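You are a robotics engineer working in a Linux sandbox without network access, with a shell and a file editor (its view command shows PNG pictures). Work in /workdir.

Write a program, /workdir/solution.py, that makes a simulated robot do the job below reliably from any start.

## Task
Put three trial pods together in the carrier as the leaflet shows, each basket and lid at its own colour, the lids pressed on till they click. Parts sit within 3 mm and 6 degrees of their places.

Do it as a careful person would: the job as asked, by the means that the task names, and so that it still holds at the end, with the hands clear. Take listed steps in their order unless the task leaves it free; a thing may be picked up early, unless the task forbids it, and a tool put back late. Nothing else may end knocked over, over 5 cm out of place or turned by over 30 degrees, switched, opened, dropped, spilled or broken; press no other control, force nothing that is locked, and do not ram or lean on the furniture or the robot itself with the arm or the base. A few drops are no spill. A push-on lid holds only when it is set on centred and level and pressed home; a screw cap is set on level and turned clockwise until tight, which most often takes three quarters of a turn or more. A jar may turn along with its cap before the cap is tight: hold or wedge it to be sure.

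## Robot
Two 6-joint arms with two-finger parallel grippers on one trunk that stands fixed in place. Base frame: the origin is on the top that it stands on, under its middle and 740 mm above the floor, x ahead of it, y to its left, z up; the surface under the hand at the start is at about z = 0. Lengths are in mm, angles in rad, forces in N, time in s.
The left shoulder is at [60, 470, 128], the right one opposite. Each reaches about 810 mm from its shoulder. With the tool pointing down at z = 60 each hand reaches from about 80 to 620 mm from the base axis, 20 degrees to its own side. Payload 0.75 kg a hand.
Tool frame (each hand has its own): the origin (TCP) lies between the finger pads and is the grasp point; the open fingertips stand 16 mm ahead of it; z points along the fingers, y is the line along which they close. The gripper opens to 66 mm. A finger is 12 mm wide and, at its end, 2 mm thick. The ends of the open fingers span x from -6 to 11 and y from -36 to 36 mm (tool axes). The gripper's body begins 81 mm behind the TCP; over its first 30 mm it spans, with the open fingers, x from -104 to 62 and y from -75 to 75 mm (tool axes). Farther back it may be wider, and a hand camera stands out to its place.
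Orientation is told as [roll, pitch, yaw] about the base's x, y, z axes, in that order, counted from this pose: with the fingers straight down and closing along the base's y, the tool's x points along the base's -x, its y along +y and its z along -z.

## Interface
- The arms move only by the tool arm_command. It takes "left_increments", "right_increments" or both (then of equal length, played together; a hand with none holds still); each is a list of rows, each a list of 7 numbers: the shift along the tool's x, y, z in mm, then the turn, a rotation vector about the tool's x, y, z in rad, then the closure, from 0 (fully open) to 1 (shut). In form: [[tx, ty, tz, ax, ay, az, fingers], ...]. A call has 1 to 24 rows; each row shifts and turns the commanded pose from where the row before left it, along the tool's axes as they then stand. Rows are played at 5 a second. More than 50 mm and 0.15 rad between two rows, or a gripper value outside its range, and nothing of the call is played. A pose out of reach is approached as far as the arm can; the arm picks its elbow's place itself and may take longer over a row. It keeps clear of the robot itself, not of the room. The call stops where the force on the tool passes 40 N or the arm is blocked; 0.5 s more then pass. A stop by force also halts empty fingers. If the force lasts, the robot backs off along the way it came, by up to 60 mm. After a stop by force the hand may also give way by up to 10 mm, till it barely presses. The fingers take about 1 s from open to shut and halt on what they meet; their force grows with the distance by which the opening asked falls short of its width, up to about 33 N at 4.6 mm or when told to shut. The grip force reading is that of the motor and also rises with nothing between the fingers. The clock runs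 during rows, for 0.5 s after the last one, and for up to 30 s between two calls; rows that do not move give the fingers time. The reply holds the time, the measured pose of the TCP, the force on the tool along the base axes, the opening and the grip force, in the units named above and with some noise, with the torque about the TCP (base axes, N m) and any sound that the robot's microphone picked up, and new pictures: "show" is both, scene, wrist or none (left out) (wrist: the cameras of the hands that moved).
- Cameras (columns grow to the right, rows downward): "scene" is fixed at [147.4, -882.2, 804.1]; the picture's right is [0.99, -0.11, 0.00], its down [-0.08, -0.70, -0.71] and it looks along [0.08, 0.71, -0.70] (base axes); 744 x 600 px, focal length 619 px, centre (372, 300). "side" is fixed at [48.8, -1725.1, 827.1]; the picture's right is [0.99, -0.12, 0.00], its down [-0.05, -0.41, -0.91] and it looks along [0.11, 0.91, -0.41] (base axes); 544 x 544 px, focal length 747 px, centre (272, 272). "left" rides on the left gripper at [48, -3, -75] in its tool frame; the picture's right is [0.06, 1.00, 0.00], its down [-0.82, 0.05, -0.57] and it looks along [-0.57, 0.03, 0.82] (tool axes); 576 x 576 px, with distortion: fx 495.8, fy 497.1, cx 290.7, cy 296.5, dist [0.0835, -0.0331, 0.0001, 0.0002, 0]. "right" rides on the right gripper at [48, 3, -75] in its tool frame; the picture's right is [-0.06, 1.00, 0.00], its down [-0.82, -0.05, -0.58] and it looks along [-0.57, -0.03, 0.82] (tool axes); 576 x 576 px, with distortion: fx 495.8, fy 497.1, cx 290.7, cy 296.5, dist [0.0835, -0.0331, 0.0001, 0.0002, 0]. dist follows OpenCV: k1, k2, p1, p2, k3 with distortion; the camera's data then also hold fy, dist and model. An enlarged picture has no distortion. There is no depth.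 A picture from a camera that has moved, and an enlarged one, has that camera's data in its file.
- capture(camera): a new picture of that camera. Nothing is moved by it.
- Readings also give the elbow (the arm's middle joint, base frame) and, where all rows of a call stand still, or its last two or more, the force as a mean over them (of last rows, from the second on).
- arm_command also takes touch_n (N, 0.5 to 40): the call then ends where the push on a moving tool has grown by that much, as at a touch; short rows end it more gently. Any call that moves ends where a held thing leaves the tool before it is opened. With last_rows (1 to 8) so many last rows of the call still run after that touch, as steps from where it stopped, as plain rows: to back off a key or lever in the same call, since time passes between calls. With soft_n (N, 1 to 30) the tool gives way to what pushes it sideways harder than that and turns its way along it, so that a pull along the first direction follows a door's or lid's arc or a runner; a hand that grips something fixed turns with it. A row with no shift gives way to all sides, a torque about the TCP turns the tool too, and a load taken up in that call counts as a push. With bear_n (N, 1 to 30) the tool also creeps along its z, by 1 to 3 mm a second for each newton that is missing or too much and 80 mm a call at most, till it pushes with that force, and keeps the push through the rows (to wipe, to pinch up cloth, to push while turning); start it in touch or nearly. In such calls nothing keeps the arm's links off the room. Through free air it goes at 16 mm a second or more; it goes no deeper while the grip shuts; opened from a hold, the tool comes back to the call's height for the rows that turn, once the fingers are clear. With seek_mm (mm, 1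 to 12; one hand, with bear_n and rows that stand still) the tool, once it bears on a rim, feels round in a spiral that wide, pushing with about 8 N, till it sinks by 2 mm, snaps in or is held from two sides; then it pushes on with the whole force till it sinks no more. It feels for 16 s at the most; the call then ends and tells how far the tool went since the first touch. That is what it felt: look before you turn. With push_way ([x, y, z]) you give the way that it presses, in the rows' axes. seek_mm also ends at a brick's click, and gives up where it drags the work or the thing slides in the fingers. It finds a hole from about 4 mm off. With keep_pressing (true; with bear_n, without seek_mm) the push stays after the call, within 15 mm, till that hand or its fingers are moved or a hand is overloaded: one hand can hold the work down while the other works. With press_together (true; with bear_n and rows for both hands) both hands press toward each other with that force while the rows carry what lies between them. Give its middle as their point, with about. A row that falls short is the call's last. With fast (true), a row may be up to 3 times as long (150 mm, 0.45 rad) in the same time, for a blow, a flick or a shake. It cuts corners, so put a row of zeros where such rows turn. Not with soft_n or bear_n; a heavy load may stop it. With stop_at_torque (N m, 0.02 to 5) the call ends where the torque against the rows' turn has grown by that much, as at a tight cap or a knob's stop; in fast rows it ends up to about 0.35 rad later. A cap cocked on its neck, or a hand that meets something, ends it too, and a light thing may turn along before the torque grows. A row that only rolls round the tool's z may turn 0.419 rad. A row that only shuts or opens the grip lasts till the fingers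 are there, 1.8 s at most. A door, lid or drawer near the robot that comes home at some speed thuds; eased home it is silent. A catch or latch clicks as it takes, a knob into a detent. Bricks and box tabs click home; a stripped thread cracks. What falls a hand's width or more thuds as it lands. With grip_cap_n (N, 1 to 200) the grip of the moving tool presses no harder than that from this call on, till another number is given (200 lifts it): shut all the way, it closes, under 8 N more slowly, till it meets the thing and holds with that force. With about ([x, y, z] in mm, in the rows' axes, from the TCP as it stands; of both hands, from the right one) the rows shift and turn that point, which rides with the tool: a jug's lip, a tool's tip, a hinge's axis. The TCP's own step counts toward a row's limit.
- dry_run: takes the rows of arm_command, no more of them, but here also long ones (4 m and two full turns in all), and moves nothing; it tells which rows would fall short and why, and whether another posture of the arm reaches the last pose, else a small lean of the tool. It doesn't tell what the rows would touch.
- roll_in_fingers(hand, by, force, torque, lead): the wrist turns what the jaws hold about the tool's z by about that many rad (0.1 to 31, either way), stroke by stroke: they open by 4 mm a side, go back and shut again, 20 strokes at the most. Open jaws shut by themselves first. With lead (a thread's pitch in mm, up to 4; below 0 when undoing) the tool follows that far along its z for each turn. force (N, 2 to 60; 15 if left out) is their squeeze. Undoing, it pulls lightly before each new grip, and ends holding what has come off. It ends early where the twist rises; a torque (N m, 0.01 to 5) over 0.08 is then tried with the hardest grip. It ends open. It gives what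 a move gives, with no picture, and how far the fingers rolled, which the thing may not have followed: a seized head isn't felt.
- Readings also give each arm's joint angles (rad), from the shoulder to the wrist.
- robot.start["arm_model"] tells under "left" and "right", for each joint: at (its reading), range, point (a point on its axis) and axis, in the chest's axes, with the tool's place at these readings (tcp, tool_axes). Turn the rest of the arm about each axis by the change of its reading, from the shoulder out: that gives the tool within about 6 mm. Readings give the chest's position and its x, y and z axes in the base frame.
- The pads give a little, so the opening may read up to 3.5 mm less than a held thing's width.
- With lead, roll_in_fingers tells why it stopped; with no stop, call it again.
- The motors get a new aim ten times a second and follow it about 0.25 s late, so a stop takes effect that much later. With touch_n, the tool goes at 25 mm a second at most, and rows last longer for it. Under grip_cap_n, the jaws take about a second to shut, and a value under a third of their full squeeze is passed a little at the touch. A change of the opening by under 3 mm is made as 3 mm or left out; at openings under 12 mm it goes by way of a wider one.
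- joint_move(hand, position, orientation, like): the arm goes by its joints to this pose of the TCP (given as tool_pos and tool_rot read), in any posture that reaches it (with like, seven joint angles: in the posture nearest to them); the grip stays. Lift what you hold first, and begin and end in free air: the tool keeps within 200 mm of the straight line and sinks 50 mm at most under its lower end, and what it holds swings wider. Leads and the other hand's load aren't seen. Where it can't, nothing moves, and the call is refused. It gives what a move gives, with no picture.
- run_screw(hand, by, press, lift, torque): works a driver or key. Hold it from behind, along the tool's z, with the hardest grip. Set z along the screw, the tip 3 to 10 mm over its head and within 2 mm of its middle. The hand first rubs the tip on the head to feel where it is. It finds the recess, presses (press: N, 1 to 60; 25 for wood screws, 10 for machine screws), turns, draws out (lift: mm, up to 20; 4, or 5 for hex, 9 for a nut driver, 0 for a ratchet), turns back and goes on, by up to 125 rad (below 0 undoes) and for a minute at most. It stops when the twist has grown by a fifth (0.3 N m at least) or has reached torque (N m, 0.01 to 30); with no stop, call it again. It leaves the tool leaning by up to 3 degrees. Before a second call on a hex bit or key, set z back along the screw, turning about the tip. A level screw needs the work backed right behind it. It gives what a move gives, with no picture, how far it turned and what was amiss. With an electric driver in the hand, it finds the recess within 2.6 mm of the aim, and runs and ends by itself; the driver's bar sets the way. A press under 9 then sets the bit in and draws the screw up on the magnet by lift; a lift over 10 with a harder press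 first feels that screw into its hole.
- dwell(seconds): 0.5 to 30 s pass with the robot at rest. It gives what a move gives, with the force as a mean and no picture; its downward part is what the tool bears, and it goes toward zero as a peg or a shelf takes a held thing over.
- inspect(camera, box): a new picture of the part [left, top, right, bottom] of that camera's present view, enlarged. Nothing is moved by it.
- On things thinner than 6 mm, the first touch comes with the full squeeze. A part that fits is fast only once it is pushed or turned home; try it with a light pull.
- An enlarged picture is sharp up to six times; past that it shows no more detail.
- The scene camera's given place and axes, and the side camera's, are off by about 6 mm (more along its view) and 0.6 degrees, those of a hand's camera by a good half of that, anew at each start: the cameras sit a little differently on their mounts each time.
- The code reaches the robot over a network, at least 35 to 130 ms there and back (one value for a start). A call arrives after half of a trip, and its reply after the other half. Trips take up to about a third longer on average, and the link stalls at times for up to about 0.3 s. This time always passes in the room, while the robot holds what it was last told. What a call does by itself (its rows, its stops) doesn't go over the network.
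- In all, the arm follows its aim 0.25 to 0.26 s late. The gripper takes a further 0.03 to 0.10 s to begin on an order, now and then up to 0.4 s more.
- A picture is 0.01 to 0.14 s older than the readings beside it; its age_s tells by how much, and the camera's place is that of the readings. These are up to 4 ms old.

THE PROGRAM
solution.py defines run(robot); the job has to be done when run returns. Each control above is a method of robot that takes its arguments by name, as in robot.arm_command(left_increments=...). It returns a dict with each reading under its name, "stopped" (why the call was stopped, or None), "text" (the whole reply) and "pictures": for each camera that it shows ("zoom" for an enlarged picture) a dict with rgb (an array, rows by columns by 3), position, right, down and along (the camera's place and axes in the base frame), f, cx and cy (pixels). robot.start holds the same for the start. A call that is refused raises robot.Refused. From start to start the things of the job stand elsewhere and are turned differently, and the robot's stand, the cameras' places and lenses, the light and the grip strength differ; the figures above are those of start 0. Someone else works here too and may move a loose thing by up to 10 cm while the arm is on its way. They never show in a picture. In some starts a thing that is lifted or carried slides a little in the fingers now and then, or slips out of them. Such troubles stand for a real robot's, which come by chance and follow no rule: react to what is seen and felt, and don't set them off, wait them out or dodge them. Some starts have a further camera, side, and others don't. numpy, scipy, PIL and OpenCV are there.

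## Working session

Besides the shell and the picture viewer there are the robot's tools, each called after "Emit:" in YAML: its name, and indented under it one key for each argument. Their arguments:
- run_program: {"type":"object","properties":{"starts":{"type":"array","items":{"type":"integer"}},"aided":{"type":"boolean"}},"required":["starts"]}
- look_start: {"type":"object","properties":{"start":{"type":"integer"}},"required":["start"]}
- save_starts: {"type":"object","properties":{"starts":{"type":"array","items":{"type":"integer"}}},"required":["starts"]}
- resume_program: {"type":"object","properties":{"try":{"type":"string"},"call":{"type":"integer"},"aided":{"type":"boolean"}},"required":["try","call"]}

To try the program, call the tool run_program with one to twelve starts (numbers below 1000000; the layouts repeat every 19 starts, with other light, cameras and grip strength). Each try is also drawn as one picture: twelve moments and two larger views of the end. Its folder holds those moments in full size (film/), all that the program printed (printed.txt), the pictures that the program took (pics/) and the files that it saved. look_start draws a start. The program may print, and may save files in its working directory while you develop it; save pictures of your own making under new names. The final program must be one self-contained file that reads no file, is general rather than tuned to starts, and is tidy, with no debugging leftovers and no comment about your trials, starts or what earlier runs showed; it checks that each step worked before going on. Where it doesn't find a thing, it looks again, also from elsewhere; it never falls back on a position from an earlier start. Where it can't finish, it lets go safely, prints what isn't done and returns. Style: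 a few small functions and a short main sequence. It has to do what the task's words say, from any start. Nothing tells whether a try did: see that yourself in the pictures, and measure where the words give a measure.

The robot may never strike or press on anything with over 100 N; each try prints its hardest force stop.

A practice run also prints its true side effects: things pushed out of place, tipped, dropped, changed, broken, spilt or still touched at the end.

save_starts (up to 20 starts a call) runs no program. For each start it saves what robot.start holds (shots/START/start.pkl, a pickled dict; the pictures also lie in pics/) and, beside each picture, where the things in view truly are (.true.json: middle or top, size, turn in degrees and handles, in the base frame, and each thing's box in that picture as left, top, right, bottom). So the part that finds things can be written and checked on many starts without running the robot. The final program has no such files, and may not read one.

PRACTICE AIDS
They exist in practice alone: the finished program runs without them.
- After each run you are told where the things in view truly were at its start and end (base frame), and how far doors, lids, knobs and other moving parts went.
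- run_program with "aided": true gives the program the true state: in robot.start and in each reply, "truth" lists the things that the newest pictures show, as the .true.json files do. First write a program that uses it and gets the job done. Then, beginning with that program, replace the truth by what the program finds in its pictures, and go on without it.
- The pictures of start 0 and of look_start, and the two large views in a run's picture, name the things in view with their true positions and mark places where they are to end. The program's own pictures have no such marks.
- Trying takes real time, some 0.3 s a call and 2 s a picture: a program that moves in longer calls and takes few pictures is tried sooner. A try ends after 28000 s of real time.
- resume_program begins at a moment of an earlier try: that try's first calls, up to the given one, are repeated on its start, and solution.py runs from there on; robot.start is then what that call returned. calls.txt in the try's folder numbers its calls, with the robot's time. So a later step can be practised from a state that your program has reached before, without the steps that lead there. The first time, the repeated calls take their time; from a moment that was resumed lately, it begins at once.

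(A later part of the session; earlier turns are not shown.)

```bash
cd /workdir; ls; cat base.py; cat vis0.py
```

```text
ba.py
ba2.py
base.py
kin.py
lay.py
mont.py
pics
runs
shots
solution.py
start0
t1.py
t2.py
t3.py
t4.py
tmp
vis0.py
import numpy as np, pickle
from scipy.spatial.transform import Rotation as Rot
R0=np.diag([-1.,1,-1])
def pose(r,h): return np.array(r[h+'_tool_pos']), Rot.from_euler('xyz',r[h+'_tool_rot']).as_matrix()@R0
def rows(p,R,p1,R1,g,step=30,turn=0.12):
    rv=Rot.from_matrix(R.T@R1).as_rotvec()
    n=int(max(1,np.ceil(np.linalg.norm(p1-p)/step),np.ceil(np.linalg.norm(rv)/turn)))
    out=[];Rk=R
    for k in range(n):
        out.append([*(Rk.T@(p1-p)/n),*(rv/n),g]); Rk=Rk@Rot.from_rotvec(rv/n).as_matrix()
    return [[float(x) for x in o] for o in out]
def proj(c,P):
    d=np.array(P,float)-c['position']; z=d@c['along']
    return np.array([c['cx']+c['f']*(d@c['right'])/z,c['cy']+c['f']*(d@c['down'])/z]),z
import numpy as np, cv2
from scipy.spatial.transform import Rotation as Rot
from scipy.ndimage import gaussian_filter1d, maximum_filter
np.set_printoptions(precision=2,suppress=True,linewidth=200)
R0=np.diag([-1.,1,-1])
def T(R,p):
    M=np.eye(4);M[:3,:3]=R;M[:3,3]=p;return M
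def nudge(d): return T(Rot.from_rotvec(d[3:]).as_matrix(),d[:3])
def app(M,P): return P@M[:3,:3].T+M[:3,3]
inv=np.linalg.inv
def ortho(R): return Rot.from_matrix(R).as_matrix()
COL=('teal','brown','blue')
TOP=dict(cup=45,basket=41,lid=16,socket=34)
# radius, top, bottom, channel
EDGES=dict(cup=[[25.15,45,44.5,'dim'],[21.2,45,45,'bright']],
 basket=[[23.5,40.4,32,'fade'],[20,41,41,'tint']],
 lid=[[22.5,16,16,'line'],[27.3,14.7,0.7,'fade'],[2.95,16,16,'line']],
 socket=[[31.7,33.6,8.3,'fade'],[20.3,31.9,31.9,'bright']])
class View:
    def __init__(s,pic,mask=None):
        s.pose=T(ortho(np.c_[pic['right'],pic['down'],pic['along']]),pic['position'])
        s.f=np.array([pic['f'],pic.get('fy',pic['f'])]);s.c=np.array([pic['cx'],pic['cy']])-0.5
        s.k=pic.get('dist',np.zeros(5))
        rgb=pic['rgb'].astype(np.float32); s.rgb=rgb
        L=np.log(cv2.GaussianBlur(rgb,(0,0),1.2)+4)
        green=L[...,1]-(L[...,0]+L[...,2])/2; warm=L[...,2]-L[...,0]
        tab=(green>0.12)&(green<0.27)&(abs(warm)<0.25)&(L[...,1]>3.9)
        s.cast=np.median(warm[tab]) if tab.mean()>0.03 else 0.
        s.green=green; s.cool=warm-s.cast; s.L=L
        s.light=rgb.mean(2); s.tint=rgb[...,2]-rgb[...,0]*np.float32(np.exp(s.cast))
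        s.free=np.ones(s.light.shape,np.float32) if mask is None else mask
    def px(s,P):
        xy=P[...,:2]/np.maximum(P[...,2:],1); r2=np.minimum((xy**2).sum(-1,keepdims=True),1.2)
        return s.c+s.f*xy*(1+s.k[0]*r2+s.k[1]*r2**2)
def sample(img,uv): return cv2.remap(img,uv.astype(np.float32),None,cv2.INTER_LINEAR)
def fingers(v,hand,width=66):
    m=np.ones((576,576),np.float32)
    o=0 if hand=='right' else 1
    for poly in ([(0,235),(150,170),(175,260),(85,576),(0,576)],[(576,205),(425,160),(405,245),(530,576),(576,576)]):
        p=np.array(poly)
        if o: p[:,0]=576-p[:,0]+5
        cv2.fillPoly(m,[p],0)
    return m
def classes(v):
    g,t=v.green,v.cool
    ramp=lambda x,a,b:np.clip((x-a)/(b-a),0,1).astype(np.float32)
    cool=ramp(t,0.15,0.35)
    C=dict(teal=cool*ramp(g,0.02,0.12),blue=cool*ramp(g,0.1,0),brown=ramp(t,-0.2,-0.35)*ramp(g,0.12,0.04))
    plain=ramp(abs(t+0.04),0.35,0.22)
    C['table']=plain*ramp(g,0.09,0.13);C['grey']=plain*ramp(g,0.13,0.09)
    C['light']=v.L.mean(2).astype(np.float32)
    return C
def detect(v,pose=None,step=1.5):
    pose=v.pose if pose is None else pose
    C=classes(v); out=[]
    xs=np.arange(-80,700,step);ys=np.arange(-720,620,step)
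    r=np.hypot(*np.mgrid[-30:31,-30:31])*step
    for kinds,z in ((('lid',),16),(('cup','basket','socket'),41)):
        G=np.stack([*np.meshgrid(xs,ys,indexing='ij'),np.full((len(xs),len(ys)),z)],-1)
        uv=v.px(app(inv(pose),G)); ok=sample(v.free,uv)
        ok*=np.linalg.norm(G[...,:2]-pose[:2,3],axis=-1)<1.6*(pose[2,3]-z)
        if ok.max()==0: continue
        I,J=np.nonzero(ok); sl=np.s_[max(I.min()-20,0):I.max()+20,max(J.min()-20,0):J.max()+20]
        G,uv,ok=G[sl],uv[sl],ok[sl]
        W={k:sample(c,uv)*ok for k,c in C.items()}
        def ring(a,r0,r1):
            k=((r>=r0)&(r<r1)).astype(np.float32);k/=k.sum()
            return cv2.filter2D(a,-1,k,borderType=cv2.BORDER_CONSTANT)
        def m(n,r0,r1): return ring(W[n],r0,r1)/np.maximum(ring(ok,r0,r1),0.05)
        S={}
        if 'lid' in kinds:
            for c in COL:
                S['lid',c]=np.minimum.reduce([m(c,6,20),m(c,20,27)+0.25,1.3-m(c,0,3.2),m('table',31,38)+0.4])-0.3*m(c,29,34)
        else:
            for c in COL:
                S['basket',c]=np.minimum.reduce([m('brown',0,18),m(c,20.5,24)+0.2,m('table',26,32)+0.35,m('brown',0,3.2)])-0.3*m(c,25,29)-0.3*(1-m(c,20.5,24))
                S['socket',c]=np.minimum.reduce([m(c,23,32),m('grey',35,42)+0.4,np.clip((m('light',23,31)-m('light',15,20))*8,0,1)])-0.3*m(c,34,40)
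            S['cup',None]=np.minimum.reduce([m('grey',0,24),m('table',27,33)+0.35,np.clip((m('light',21,25)-np.maximum(m('light',14,19),m('light',27,31)))*5,0,1)])-0.3*m('grey',26,30)
        seen=ring(ok,0,28)
        for (kind,c),s in S.items():
            s=cv2.GaussianBlur(s*(seen>0.6),(0,0),1)
            for i,j in zip(*np.nonzero((s==maximum_filter(s,25))&(s>0.35))):
                out.append((float(s[i,j]),kind,c,G[i,j,:2],float(seen[i,j])))
    return sorted(out,key=lambda o:-o[0])
def outline(kind,M,n=72,E=None):
    """M: object->camera. points & outward dirs in object frame"""
    a=np.arange(n)*2*np.pi/n; d=np.c_[np.cos(a),np.sin(a),0*a]
    eye=inv(M)[:3,3]; out=[]
    for k,(r,z1,z0,ch) in enumerate((E or EDGES)[kind]):
        face=(d@eye-r)
        P=d*r; P[:,2]=np.where(face>0,z0,z1)
        keep=np.ones(n,bool) if r>5 else np.arange(n)%4==0
        out.append((P[keep],d[keep],ch,k))
    return out
def edges(v,kind,col,M,reach,free=None,E=None):
    out=[]
    free=v.free if free is None else free
    sg=-1 if col=='brown' else 1
    for P,d,ch,k in outline(kind,M,E=E):
        uv=v.px(app(M,P)); tg=v.px(app(M,P+0.01*np.c_[-d[:,1],d[:,0],d[:,2]]))-uv
        n=np.c_[tg[:,1],-tg[:,0]]; n/=np.linalg.norm(n,axis=1,keepdims=True)
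        n*=np.sign(((v.px(app(M,P+0.01*d))-uv)*n).sum(1))[:,None]
        t=np.arange(-reach-4,reach+4.01,0.5)
        pts=uv[:,None]+t[None,:,None]*n[:,None]
        img=v.tint if ch in('tint','fade') else v.light
        side=np.c_[-n[:,1],n[:,0]][:,None]
        prof=sum(sample(img,pts+o*side) for o in (-1.5,0,1.5))/3
        if ch=='line': resp=-gaussian_filter1d(prof,3,axis=1,order=2)*8
        else: resp=gaussian_filter1d(prof,2,axis=1,order=1)*2*dict(dim=-1,bright=1,tint=sg,fade=-sg)[ch]
        w=resp*np.exp(-0.5*(t/reach)**2); w[:,:8]=w[:,-8:]=-1
        i=np.clip(w.argmax(1),1,len(t)-2); r=np.arange(len(i))
        a,b,c=resp[r,i-1],resp[r,i],resp[r,i+1]
        off=t[i]+0.25*np.clip((a-c)/np.minimum(a-2*b+c,-1e-6),-2,2)
        hit=uv+off[:,None]*n
        vis=(sample(free,uv[None])[0]>0.99)&(sample(free,hit[None])[0]>0.99)
        ok=vis&(b>1.5)&(b>=a-0.05*b)&(b>=c-0.05*b)
        out.append(dict(P=P[ok],hit=hit[ok],n=n[ok],k=np.full(ok.sum(),k),w=b[ok],vis=vis.sum()))
    return {q:(np.concatenate([o[q] for o in out]) if q!='vis' else sum(o[q] for o in out)) for q in out[0]}
def solve(res,x,sig,scale,it=4):
    """res(x)->pixels; prior x~N(0,sig)"""
    x=x.copy()
    for _ in range(it):
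        r=res(x); J=np.stack([(res(x+1e-4*sig[i]*np.eye(len(x))[i])-r)/1e-4 for i in range(len(x))],1)
        w=1/(1+(r/scale)**2)/1.0**2
        H=J.T@(J*w[:,None])+np.eye(len(x))
        x-=sig*np.linalg.solve(H,J.T@(w*r)+x/sig)
    return x,res(x),inv(H)*np.outer(sig,sig)
def fit_one(v,kind,col,xy,pose,sig=(20,20,15,0.06,0.06),reaches=(10,6,3,2),E=None):
    M0=inv(pose)@T(np.eye(3),[*xy,TOP[kind]]); dn=T(np.eye(3),[0,0,-TOP[kind]])
    x=np.zeros(5);sig=np.array(sig,float)
    MM=lambda x:M0@nudge(np.r_[x,0])@dn
    for reach in reaches:
        e=edges(v,kind,col,MM(x),reach,E=E)
        if len(e['P'])<10: return None
        x,r,C=solve(lambda x:((v.px(app(MM(x),e['P']))-e['hit'])*e['n']).sum(1),x,sig,reach/4)
    return dict(x=x,M=MM(x),r=r,e=e,C=C,q=(abs(r)<0.8).sum()/e['vis'])
def draw(im,v,kind,M,col=(0,255,255),s=1):
    for P,d,ch,k in outline(kind,M):
        for u in v.px(app(M,P)): cv2.circle(im,tuple(((u+0.5)*s*16-8).astype(int)),12,col,-1,cv2.LINE_AA,4)
```

```bash
cd /workdir; cat kin.py; cat lay.py; cat solution.py; cat mont.py
```

```text
from vis0 import *
import pickle
def corners(pics):
    bright=np.percentile([cv2.GaussianBlur(p['rgb'].mean(2).astype(np.float32),(0,0),0.7) for p in pics],75,axis=0)
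    out=[]
    for side,cols in ((-1,np.s_[0:240]),(1,np.s_[340:576])):
        a=bright[120:330,cols]; 
        lo,hi=np.percentile(a,[15,70]); 
        n,lab=cv2.connectedComponents((a<lo+0.35*(hi-lo)).astype(np.uint8))
        k=np.bincount(lab[170:,:40].ravel() if side<0 else lab[170:,-40:].ravel()); k[0]=0
        V,U=np.nonzero(lab==k.argmax());U=U+cols.start;V=V+120
        for w in ((-side*1.0,-1.5),(-side*1.0,0.05)):
            sc=U*w[0]+V*w[1]; i=sc>=sc.max()-0.6; out.append((U[i].mean(),V[i].mean()))
    return np.array(out)
TIPS=np.array([[5.2,-33,16],[-5.2,-33,16],[5.2,33,16],[-5.2,33,16.]])
NOM={'left':T(ortho([[0.06,-0.817,-0.574],[0.998,0.049,0.034],[0,-0.575,0.818]]),[48,-3,-75]),'right':T(ortho([[-0.06,-0.817,-0.574],[0.998,-0.049,-0.035],[0,-0.575,0.818]]),[48,3,-75])}
def mount(pics,h):
    uv=corners(pics);v=View(pics[0])
    x,r,C=solve(lambda x:(v.px(app(inv(T(np.eye(3),x)@NOM[h]),TIPS))-uv).ravel(),np.zeros(3),np.full(3,5.),5,it=6)
    return T(np.eye(3),x)@NOM[h],x,r
def fk(m,q):
    M=np.eye(4)
    for a,p,dq in zip(m['axis'],m['point'],np.array(q)-m['at']):
        R=Rot.from_rotvec(np.array(a)*dq).as_matrix(); M=M@T(R,p-R@p)
    return T(np.eye(3),[0,0,128])@M@T(ortho(np.array(m['tool_axes']).T),m['tcp'])
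def tool(r,h): return T(Rot.from_euler('xyz',r[h+'_tool_rot']).as_matrix()@R0,r[h+'_tool_pos'])
if __name__=='__main__':
    pics,O=pickle.load(open('tmp/ba_out.pkl','rb'))
    for run in sorted(set(p['run'] for p in pics)):
        D=pickle.load(open(run+'/log.pkl','rb'))
        for h in ('left','right'):
            Mt,x,r=mount([l['r']['pictures'][h] for l in D['log'] if l['hand']==h and l['tag']=='survey'],h)
            given=np.mean([(inv(tool(l['r'],h))@View(l['r']['pictures'][h]).pose)[:3,3] for l in D['log'] if l['hand']==h][:6],0)
            print(run,h,'mount',x,'res',r.round(1),'given',given-NOM[h][:3,3])
            m=D['start']['arm_model'][h]
            for p in pics:
                if p['run']==run and p['hand']==h: p['mount']=Mt
    pickle.dump((pics,O),open('tmp/ba_out.pkl','wb'))
    J=[0,1,3,4,5,6]
    for run in ('runs/004_start1','runs/004_start7'):
      D=pickle.load(open(run+'/log.pkl','rb'))
      for p in pics:
        if p['run']!=run or p['hand']!='right' or len(p['got'])<2: continue
        h=p['hand'];m=p['model'][h];q=np.array(p['r'][h+'_joint angles'])
        tr=p['true']@inv(p['mount'])
        def res(x):
            qq=q.copy();qq[J]+=x;M=fk(m,qq)
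            return np.r_[M[:3,3]-tr[:3,3],300*Rot.from_matrix(M[:3,:3]@tr[:3,:3].T).as_rotvec()]
        x,r,C=solve(res,np.zeros(6),np.ones(6),1000)
        prev=np.array(D['log'][p['i']-1]['r'][h+'_joint angles'])
        print(p['i'],p['tag'][:6],q[J],'dq',np.degrees(x),'moved',np.sign((q-prev)[J].round(2)).astype(int),'tcp',(tr[:3,3]-p['r'][h+'_tool_pos']).round(1),'fkerr',np.linalg.norm(fk(m,q)[:3,3]-p['r'][h+'_tool_pos']).round(1))
import json,glob,pickle,numpy as np,cv2
from mont import montage
ims=[]
for s in range(19):
    T={}
    for f in glob.glob(f'shots/{s}/pics/*.true.json'):
        for t in json.load(open(f))['things']:
            T[(t['name'],tuple(t['centre']))]=t
    st=pickle.load(open(f'shots/{s}/start.pkl','rb'))
    print(s,list(st['pictures']),st['left_tool_pos'],st['right_tool_pos'],st['left_tool_rot'],st['right_tool_rot'],st['chest position'],st['arm_model']['left']['point'][0], st['pictures']['left']['f'], st['pictures']['left']['rgb'].shape, st['pictures']['scene']['rgb'].shape)
    im=np.full((400,620,3),255,np.uint8)
    P=lambda x,y:(int(310-y/2),int(380-x/2))
    for k in sorted(T):
        t=T[k]; c=t['centre']
        print('    ',t['name'],c,t['size'],t['yaw'])
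        n=t['name']
        col=(128,128,0) if 'teal' in n else (0,60,140) if 'brown' in n else (255,0,0) if 'blue' in n else (100,100,100)
        if 'leaflet' in n or 'pod' not in n and 'basket' not in n:
            b=cv2.boxPoints(((c[0],c[1]),(t['size'][0],t['size'][1]),t['yaw']))
            cv2.polylines(im,[np.array([P(*p) for p in b])],True,(0,0,0))
        else: cv2.circle(im,P(c[0],c[1]),int(t['size'][0]/4),col,-1 if 'lid' in n else 2)
    cv2.circle(im,P(60,470),30,(0,0,0));cv2.circle(im,P(60,-470),30,(0,0,0));cv2.circle(im,P(0,0),20,(0,0,0))
    cv2.putText(im,str(s),(5,25),0,1,(0,0,255))
    ims.append(im)
cv2.imwrite('tmp/a.png',montage(ims,4,2000))
import numpy as np, pickle
from scipy.spatial.transform import Rotation as Rot
R0=np.diag([-1.,1,-1])
def pose(r,h): return np.array(r[h+'_tool_pos']), Rot.from_euler('xyz',r[h+'_tool_rot']).as_matrix()@R0
def rows(p,R,p1,R1,g,step=30,turn=0.12):
    rv=Rot.from_matrix(R.T@R1).as_rotvec()
    n=int(max(1,np.ceil(np.linalg.norm(p1-p)/step),np.ceil(np.linalg.norm(rv)/turn)))
    out=[];Rk=R
    for k in range(n):
        out.append([*(Rk.T@(p1-p)/n),*(rv/n),g]); Rk=Rk@Rot.from_rotvec(rv/n).as_matrix()
    return [[float(x) for x in o] for o in out]
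def proj(c,P):
    d=np.array(P,float)-c['position']; z=d@c['along']
    return np.array([c['cx']+c['f']*(d@c['right'])/z,c['cy']+c['f']*(d@c['down'])/z]),z
def run(robot):
    r=robot.start; log=[]
    cmd={h:pose(r,h) for h in ('left','right')}
    def go(h,p,e=(0,0,0),g=0,show=True,tag=''):
        p=np.array(p,float);R=Rot.from_euler('xyz',e).as_matrix()@R0
        rs=rows(*cmd[h],p,R,g,step=30)+[[0,0,0,0,0,0,g]]*2
        while rs:
            r=robot.arm_command(**{h+'_increments':rs[:24]},show='wrist' if show and len(rs)<=24 else 'none'); rs=rs[24:]
        cmd[h]=(p,R)
        if show: log.append(dict(hand=h,cmd=(p,R),r=r,tag=tag))
    go('left',(290,450,250),show=False)
    L=np.array([t['centre'] for t in r['truth'] if 'lid' in t['name']])
    c=[t['centre'] for t in r['truth'] if 'blue pod' in t['name']][0]
    for x,y in [(330,-400),(330,-270),(200,-200)]: go('right',(x,y,230),(0,0.3,0),tag='survey')
    z=150
    for d,e in [((0,0,20),0),((0,0,0),0),((8,0,0),0),((0,0,0),0),((-8,0,0),0),((0,0,0),0),((0,8,0),0),((0,0,0),0),((0,-8,0),0),((0,0,0),0),((0,0,-30),0),((0,0,0),0),
                ((0,0,0),(0.04,0,0)),((0,0,0),0),((0,0,0),(-0.04,0,0)),((0,0,0),0),((0,0,0),(0,0.04,0)),((0,0,0),0),((0,0,0),(0,-0.04,0)),((0,0,0),0),((0,0,0),(0,0,0.1)),((0,0,0),0),((0,0,0),(0,0,-0.1)),((0,0,0),0),
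                ((0,50,0),0),((0,0,0),0),((0,0,-40),0),((0,0,-70),0),((0,0,-100),0),((0,0,-115),0),((0,0,0),0)]:
        go('right',(c[0]+d[0],c[1]+d[1],z+d[2]),e or (0,0,0),tag='lid')
    pickle.dump(dict(start=robot.start,log=log),open('log.pkl','wb'))
import sys, cv2, numpy as np
def montage(ims, cols, w=None):
    h0=max(i.shape[0] for i in ims); w0=max(i.shape[1] for i in ims)
    rows=(len(ims)+cols-1)//cols
    M=np.zeros((rows*h0,cols*w0,3),np.uint8)
    for k,i in enumerate(ims):
        r,c=divmod(k,cols); M[r*h0:r*h0+i.shape[0],c*w0:c*w0+i.shape[1]]=i
    if w: M=cv2.resize(M,(w,int(M.shape[0]*w/M.shape[1])),interpolation=cv2.INTER_AREA)
    return M
if __name__=='__main__':
    out,cols,w=sys.argv[1],int(sys.argv[2]),int(sys.argv[3])
    ims=[]
    for f in sys.argv[4:]:
        i=cv2.imread(f); cv2.putText(i,f[-30:],(5,18),0,0.6,(0,255,255),1); ims.append(i)
    cv2.imwrite(out,montage(ims,cols,w or None))
```

View /workdir/start0/pics/000_scene.png

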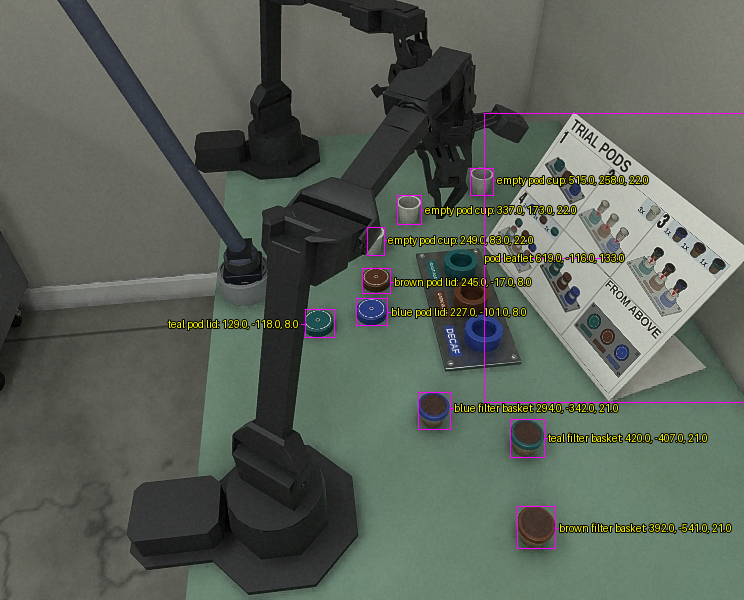

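```bash
cd /workdir; cat ba2.py; python lay.py | head -30; ls runs/004_start1 runs/004_start1/pics; python -c "
import pickle
s=pickle.load(open('shots/0/start.pkl','rb'))
print(s['arm_model'])
print({k:(v if k!='rgb' else v.shape) for k,v in s['pictures']['right'].items()})
"
```

```text
from vis0 import *
import pickle,sys,time,copy
from scipy.optimize import least_squares
from scipy.sparse import lil_matrix
pics,objs=pickle.load(open('tmp/ba_in.pkl','rb'))
EDGES['socket']=[[32,37.3,8,'fade'],[20,36.5,36.5,'bright']]
keys=list(objs); gk=[(k,j) for k in EDGES for j in range(len(EDGES[k]))]
g0=np.array([EDGES[k][j][:3] for k,j in gk],float)
gs=np.array([[0.3,0.05,1] if (k,j)==('cup',0) else [1,0.05,1] if (k,j) in(('lid',0),('basket',1)) else [3,10,10] if k=='socket' else [1,1,2] for k,j in gk])
nP,nO=len(pics),len(keys)
x=np.zeros(6*nP+2*nO+g0.size)
def unpack(x):
    G=g0+x[6*nP+2*nO:].reshape(-1,3)
    for n,(k,j) in enumerate(gk):
        if g0[n,1]==g0[n,2]: G[n,2]=G[n,1]
    return x[:6*nP].reshape(-1,6),np.array([objs[k] for k in keys])+x[6*nP:6*nP+2*nO].reshape(-1,2),G
def cam(p,d): return T(Rot.from_rotvec(d[3:]).as_matrix()@p['pose'][:3,:3],p['pose'][:3,3]+d[:3])
sig=np.r_[np.tile([15,15,15,.05,.05,.05],nP),np.concatenate([[0.3,0.3] if k[1]!='socket' else [30,30] for k in keys]),gs.ravel()]
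for rnd in range(3):
    d,O,G=unpack(x)
    E={k:[[*G[gk.index((k,j))],EDGES[k][j][3]] for j in range(len(EDGES[k]))] for k in EDGES}
    obs=[]
    for ip,p in enumerate(pics):
        v=View(p['pic']);v.free=fingers(v,p['hand'])
        vv=copy.copy(v); vv.rgb=vv.L=vv.green=vv.cool=vv.light=vv.tint=vv.free=None
        for key,M in p['got']:
            io=keys.index(key)
            if rnd: M=inv(cam(p,d[ip]))@T(np.eye(3),[*O[io],0])
            e=edges(v,key[1],key[2],M,4 if rnd<2 else 2,E=E)
            dirs=e['P']*[1,1,0];dirs/=np.linalg.norm(dirs,axis=1,keepdims=True)
            gi=np.array([gk.index((key[1],j)) for j in e['k']],int)
            zi=np.where(e['P'][:,2]==G[gi,1],1,2)
            obs.append((ip,io,vv,e,dirs,gi,zi))
    def one(o,d,O,G):
        ip,io,v,e,dirs,gi,zi=o
        P=dirs*G[gi,0][:,None]+[*O[io],0];P[:,2]=G[gi,zi]
        return ((v.px(app(inv(cam(pics[ip],d[ip])),P))-e['hit'])*e['n']).sum(1)
    for it in range(6):
        H=np.diag(1/sig**2);b=x/sig**2;U=unpack(x);R=[]
        for o in obs:
            idx=np.r_[6*o[0]+np.arange(6),6*nP+2*o[1]+np.arange(2),[6*nP+2*nO+3*g+q for g in set(o[5]) for q in range(3)]].astype(int)
            r=one(o,*U);J=[]
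            for i in idx:
                y=x.copy();y[i]+=1e-5;J.append((one(o,*unpack(y))-r)/1e-5)
            J=np.array(J).T;w=1/(1+(r/(0.7 if rnd or it>3 else 10))**2)/0.7**2
            H[np.ix_(idx,idx)]+=J.T@(J*w[:,None]);b[idx]+=J.T@(w*r);R.append(r)
        x-=np.linalg.solve(H,b)
    d,O,G=unpack(x)
    for n,k in enumerate(gk):
        rr=np.concatenate([r[o[5]==n] for r,o in zip(R,obs)])
        if rnd==2: print(k,G[n],len(rr),'mad %.2f'%np.median(abs(rr)),'out %.2f'%(abs(rr)>1).mean())
C=np.sqrt(np.diag(inv(H)))
for k,o in zip(keys,O):
    if k[1]=='socket': print(k,o)
for ip,p in enumerate(pics):
    p['true']=cam(p,d[ip]);p['d']=d[ip];p['sd']=C[6*ip:6*ip+6];p['H']=H[6*ip:6*ip+6,6*ip:6*ip+6];del p['pic']
pickle.dump((pics,dict(zip(keys,O))),open('tmp/ba_out.pkl','wb'))
0 ['scene', 'right', 'left', 'side'] [317.4, 153.4, 221.0] [329.3, -125.1, 266.8] [0.01, 0.01, -0.005] [-0.014, 0.012, 0.005] [0.1, -0.2, 128.0] [60.0, 470.0, -48.0] 495.8 (576, 576, 3) (600, 744, 3)
     blue filter basket [294.0, -342.0, 21.0] [48.0, 48.0, 41.0] 45.0
     blue pod lid [227.0, -101.0, 8.0] [56.0, 56.0, 16.0] 156.0
     brown filter basket [392.0, -541.0, 21.0] [48.0, 48.0, 41.0] -172.0
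     brown pod lid [245.0, -17.0, 8.0] [56.0, 56.0, 16.0] 9.0
     empty pod cup [249.0, 83.0, 22.0] [50.0, 50.0, 45.0] -6.0
     empty pod cup [337.0, 173.0, 22.0] [50.0, 50.0, 45.0] -41.0
     empty pod cup [515.0, 258.0, 22.0] [50.0, 50.0, 45.0] 177.0
     pod leaflet [619.0, -116.0, 133.0] [420.0, 193.0, 265.0] -76.0
     teal filter basket [420.0, -407.0, 21.0] [48.0, 48.0, 41.0] 126.0
     teal pod lid [129.0, -118.0, 8.0] [56.0, 56.0, 16.0] 9.0
1 ['scene', 'right', 'left', 'side'] [323.1, 141.7, 246.8] [283.1, -57.0, 271.6] [0.014, 0.01, -0.003] [-0.014, 0.009, 0.004] [-0.2, -0.0, 127.9] [60.0, 470.0, -48.0] 495.8 (576, 576, 3) (600, 744, 3)
     blue filter basket [158.0, -338.0, 21.0] [48.0, 48.0, 41.0] -88.0
     blue pod lid [112.0, -67.0, 8.0] [56.0, 56.0, 16.0] 55.0
     brown filter basket [304.0, -319.0, 21.0] [48.0, 48.0, 41.0] 20.0
     brown pod lid [131.0, 97.0, 8.0] [56.0, 56.0, 16.0] 35.0
     empty pod cup [239.0, 222.0, 22.0] [50.0, 50.0, 45.0] 174.0
     empty pod cup [376.0, 228.0, 22.0] [50.0, 50.0, 45.0] 161.0
     empty pod cup [410.0, 105.0, 22.0] [50.0, 50.0, 45.0] -154.0
     pod leaflet [568.0, -55.0, 133.0] [420.0, 193.0, 265.0] -89.0
     teal filter basket [411.0, -319.0, 21.0] [48.0, 48.0, 41.0] 152.0
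     teal pod lid [117.0, -221.0, 8.0] [56.0, 56.0, 16.0] 126.0
2 ['scene', 'right', 'left', 'side'] [322.6, 141.9, 220.8] [325.9, -136.7, 221.0] [0.012, 0.007, -0.005] [-0.013, 0.007, 0.003] [-0.1, -0.1, 127.9] [60.0, 470.0, -48.0] 495.8 (576, 576, 3) (600, 744, 3)
     blue filter basket [292.0, -351.0, 21.0] [48.0, 48.0, 41.0] 56.0
     blue pod lid [263.0, -54.0, 8.0] [56.0, 56.0, 16.0] -18.0
     brown filter basket [433.0, -324.0, 21.0] [48.0, 48.0, 41.0] -77.0
     brown pod lid [247.0, 36.0, 8.0] [56.0, 56.0, 16.0] 10.0
     empty pod cup [208.0, 131.0, 22.0] [50.0, 50.0, 45.0] -81.0
     empty pod cup [381.0, 102.0, 22.0] [50.0, 50.0, 45.0] -149.0
     empty pod cup [432.0, 224.0, 22.0] [50.0, 50.0, 45.0] 52.0
runs/004_start1:
calls.txt
film
film.png
log.pkl
pics
printed.txt
solution.py

runs/004_start1/pics:
000_left.json
000_left.png
000_right.json
000_right.png
000_scene.json
000_scene.png
000_side.json
000_side.png
004_right.json
004_right.png
005_right.json
005_right.png
006_right.json
006_right.png
008_right.json
008_right.png
009_right.json
009_right.png
010_right.json
010_right.png
012_right.json
012_right.png
013_right.json
013_right.png
014_right.json
014_right.png
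015_right.json
015_right.png
016_right.json
016_right.png
018_right.json
018_right.png
019_right.json
019_right.png
020_right.json
020_right.png
021_right.json
021_right.png
022_right.json
022_right.png
024_right.json
024_right.png
025_right.json
025_right.png
026_right.json
026_right.png
027_right.json
027_right.png
029_right.json
029_right.png
030_right.json
030_right.png
031_right.json
031_right.png
033_right.json
033_right.png
034_right.json
034_right.png
035_right.json
035_right.png
036_right.json
036_right.png
038_right.json
038_right.png
039_right.json
039_right.png
042_right.json
042_right.png
043_right.json
043_right.png
045_right.json
045_right.png
047_right.json
047_right.png
049_right.json
049_right.png
051_right.json
051_right.png
053_right.json
053_right.png
055_right.json
055_right.png
056_left.json
056_left.png
057_left.json
057_left.png
059_left.json
059_left.png
060_left.json
060_left.png
061_left.json
061_left.png
063_left.json
063_left.png
065_left.json
065_left.png
066_left.json
066_left.png
069_left.json
069_left.png
070_left.json
070_left.png
073_left.json
073_left.png
074_left.json
074_left.png
{'left': {'at': [0.88715, 0.17593, 0.0, 1.36886, 0.00244, 1.61181, 0.88174], 'range': [[-3.05433, 3.05433], [-1.81514, 1.22173], [0.0, 0.0], [0.03491, 3.10669], [-3.05433, 3.05433], [-1.8326, 2.19911], [-3.05433, 3.05433]], 'point': [[60.0, 470.0, -48.0], [60.0, 470.0, 0.0], [60.0, 470.0, 0.0], [130.2, 383.8, 285.0], [256.5, 228.8, 290.2], [319.6, 151.3, 292.8], [318.4, 152.4, 188.1]], 'axis': [[0.0, 0.0, -1.0], [0.7753, 0.6316, 0.0], [0.0, 0.0, 0.0], [0.7753, 0.6316, 0.0], [-0.6314, 0.7751, -0.026], [0.7754, 0.6315, -0.0024], [0.0113, -0.0101, 0.9999]], 'slides': [False, False, False, False, False, False, False], 'tcp': [317.4, 153.3, 93.1], 'tool_axes': [[-0.9999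, 0.0047, 0.0106], [0.0048, 0.9999, 0.01], [-0.0105, 0.0101, -0.9999]]}, 'right': {'at': [0.90705, 0.31573, 0.0, 1.01334, 0.0014, 1.8305, 0.90181], 'range': [[-3.05433, 3.05433], [-1.81514, 1.22173], [0.0, 0.0], [0.03491, 3.10669], [-3.05433, 3.05433], [-1.8326, 2.19911], [-3.05433, 3.05433]], 'point': [[60.0, -470.0, -48.0], [60.0, -470.0, 0.0], [60.0, -470.0, 0.0], [152.3, -352.1, 266.7], [271.9, -199.1, 314.6], [331.7, -122.6, 338.6], [330.4, -124.0, 233.8]], 'axis': [[0.0, 0.0, 1.0], [-0.7877, 0.6161, 0.0], [0.0, 0.0, 0.0], [-0.7877, 0.6161, 0.0], [0.5982, 0.7648, 0.2394], [-0.7879, 0.6158, 0.0014], [-0.0122, -0.0133, -0.9998]], 'slides': [False, False, False, False, False, False, False], 'tcp': [329.3, -125.3, 138.8], 'tool_axes': [[-0.9999, -0.0048, 0.0114], [-0.0049, 0.9999, -0.0132], [-0.0114, -0.0132, -0.9998]]}}
{'position': array([ 282.5, -122.1,  342.6]), 'right': array([ 0.0547,  0.9984, -0.0149]), 'down': array([ 0.8244, -0.0367,  0.5648]), 'along': array([ 0.5634, -0.0431, -0.825 ]), 'f': 495.8, 'cx': 290.7, 'cy': 296.5, 'fy': 497.1, 'dist': array([ 0.0835, -0.0331,  0.0001,  0.0002,  0.    ]), 'model': 'radial', 'age_s': 0.022, 'rgb': (576, 576, 3)}
```

View /workdir/start0/pics/000_side.png

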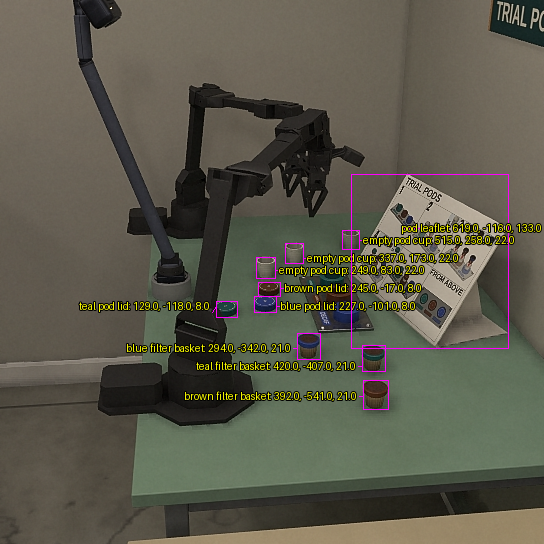

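```bash
cd /workdir; ls runs/006_start11/pics | grep png | tail -8; python mont.py tmp/a.png 3 1500 runs/006_start11/pics/003_right.png runs/006_start11/pics/033_right.png runs/006_start11/pics/034_right.png; cat > t5.py <<'E'
import json,glob,pickle,numpy as np
for s in range(19):
    T={}
    for f in glob.glob(f'shots/{s}/pics/*.true.json'):
        for t in json.load(open(f))['things']: T[(t['name'],tuple(t['centre']))]=t
    L=[t for t in T.values() if 'leaflet' in t['name']][0]
    a=np.radians(L['yaw']); u=np.array([np.cos(a),np.sin(a)]); n=np.array([-u[1],u[0]])
    P=[t for t in T.values() if t is not L]
    out=[]
    for t in P:
        d=np.array(t['centre'][:2])-L['centre'][:2]; fr=-(d@n)-96.5; sd=abs(d@u)-210
        if max(fr,sd)<130: out.append((t['name'][-6:],t['centre'][:2],round(fr),round(sd)))
    C=np.array([t['centre'][:2] for t in P]); D=np.linalg.norm(C[:,None]-C,axis=2)+1e3*np.eye(len(C))
    print(s,len(P),L['centre'][:2],L['yaw'],'mind',D.min().round(),out)
E
python t5.py
```

```text
034_right.png
035_right.png
036_right.png
038_right.png
039_right.png
040_right.png
041_right.png
042_right.png
0 9 [619.0, -116.0] -76.0 mind 86.0 []
1 9 [568.0, -55.0] -89.0 mind 107.0 [('basket', [411.0, -319.0], 65, 51), ('od cup', [376.0, 228.0], 91, 76), ('od cup', [410.0, 105.0], 59, -47)]
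2 9 [661.0, -180.0] -90.0 mind 91.0 [('basket', [481.0, -219.0], 84, -171)]
3 9 [561.0, -103.0] -95.0 mind 106.0 [('basket', [384.0, -334.0], 60, 36), ('od cup', [380.0, 142.0], 105, 18)]
4 9 [508.0, -74.0] -89.0 mind 79.0 [('basket', [304.0, -257.0], 111, -31), ('od cup', [337.0, -55.0], 74, -188), ('basket', [362.0, -410.0], 55, 123), ('od cup', [285.0, 230.0], 121, 98)]
5 9 [666.0, -33.0] -87.0 mind 89.0 [('basket', [465.0, -315.0], 119, 61)]
6 9 [624.0, -71.0] -89.0 mind 115.0 [('od cup', [402.0, 245.0], 120, 110), ('basket', [456.0, -266.0], 75, -18), ('od cup', [452.0, 124.0], 72, -12)]
7 9 [574.0, -125.0] -90.0 mind 86.0 [('od cup', [421.0, 208.0], 56, 123), ('basket', [401.0, -333.0], 76, -2), ('od cup', [420.0, 5.0], 58, -80)][ WARN:0@0.009] global loadsave.cpp:275 findDecoder imread_('runs/006_start11/pics/003_right.png'): can't open/read file: check file path/integrity
Traceback (most recent call last):
  File "/workdir/mont.py", line 15, in <module>
    cv2.imwrite(out,montage(ims,cols,w or None))
                    ~~~~~~~^^^^^^^^^^^^^^^^^^^^
  File "/workdir/mont.py", line 3, in montage
    h0=max(i.shape[0] for i in ims); w0=max(i.shape[1] for i in ims)
  File "/workdir/mont.py", line 3, in <genexpr>
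    h0=max(i.shape[0] for i in ims); w0=max(i.shape[1] for i in ims)
           ^^^^^^^
AttributeError: 'NoneType' object has no attribute 'shape'
Traceback (most recent call last):
  File "/workdir/t5.py", line 6, in <module>
    L=[t for t in T.values() if 'leaflet' in t['name']][0]
      ~~~~~~~~~~~~~~~~~~~~~~~~~~~~~~~~~~~~~~~~~~~~~~~~~^^^
IndexError: list index out of range
```

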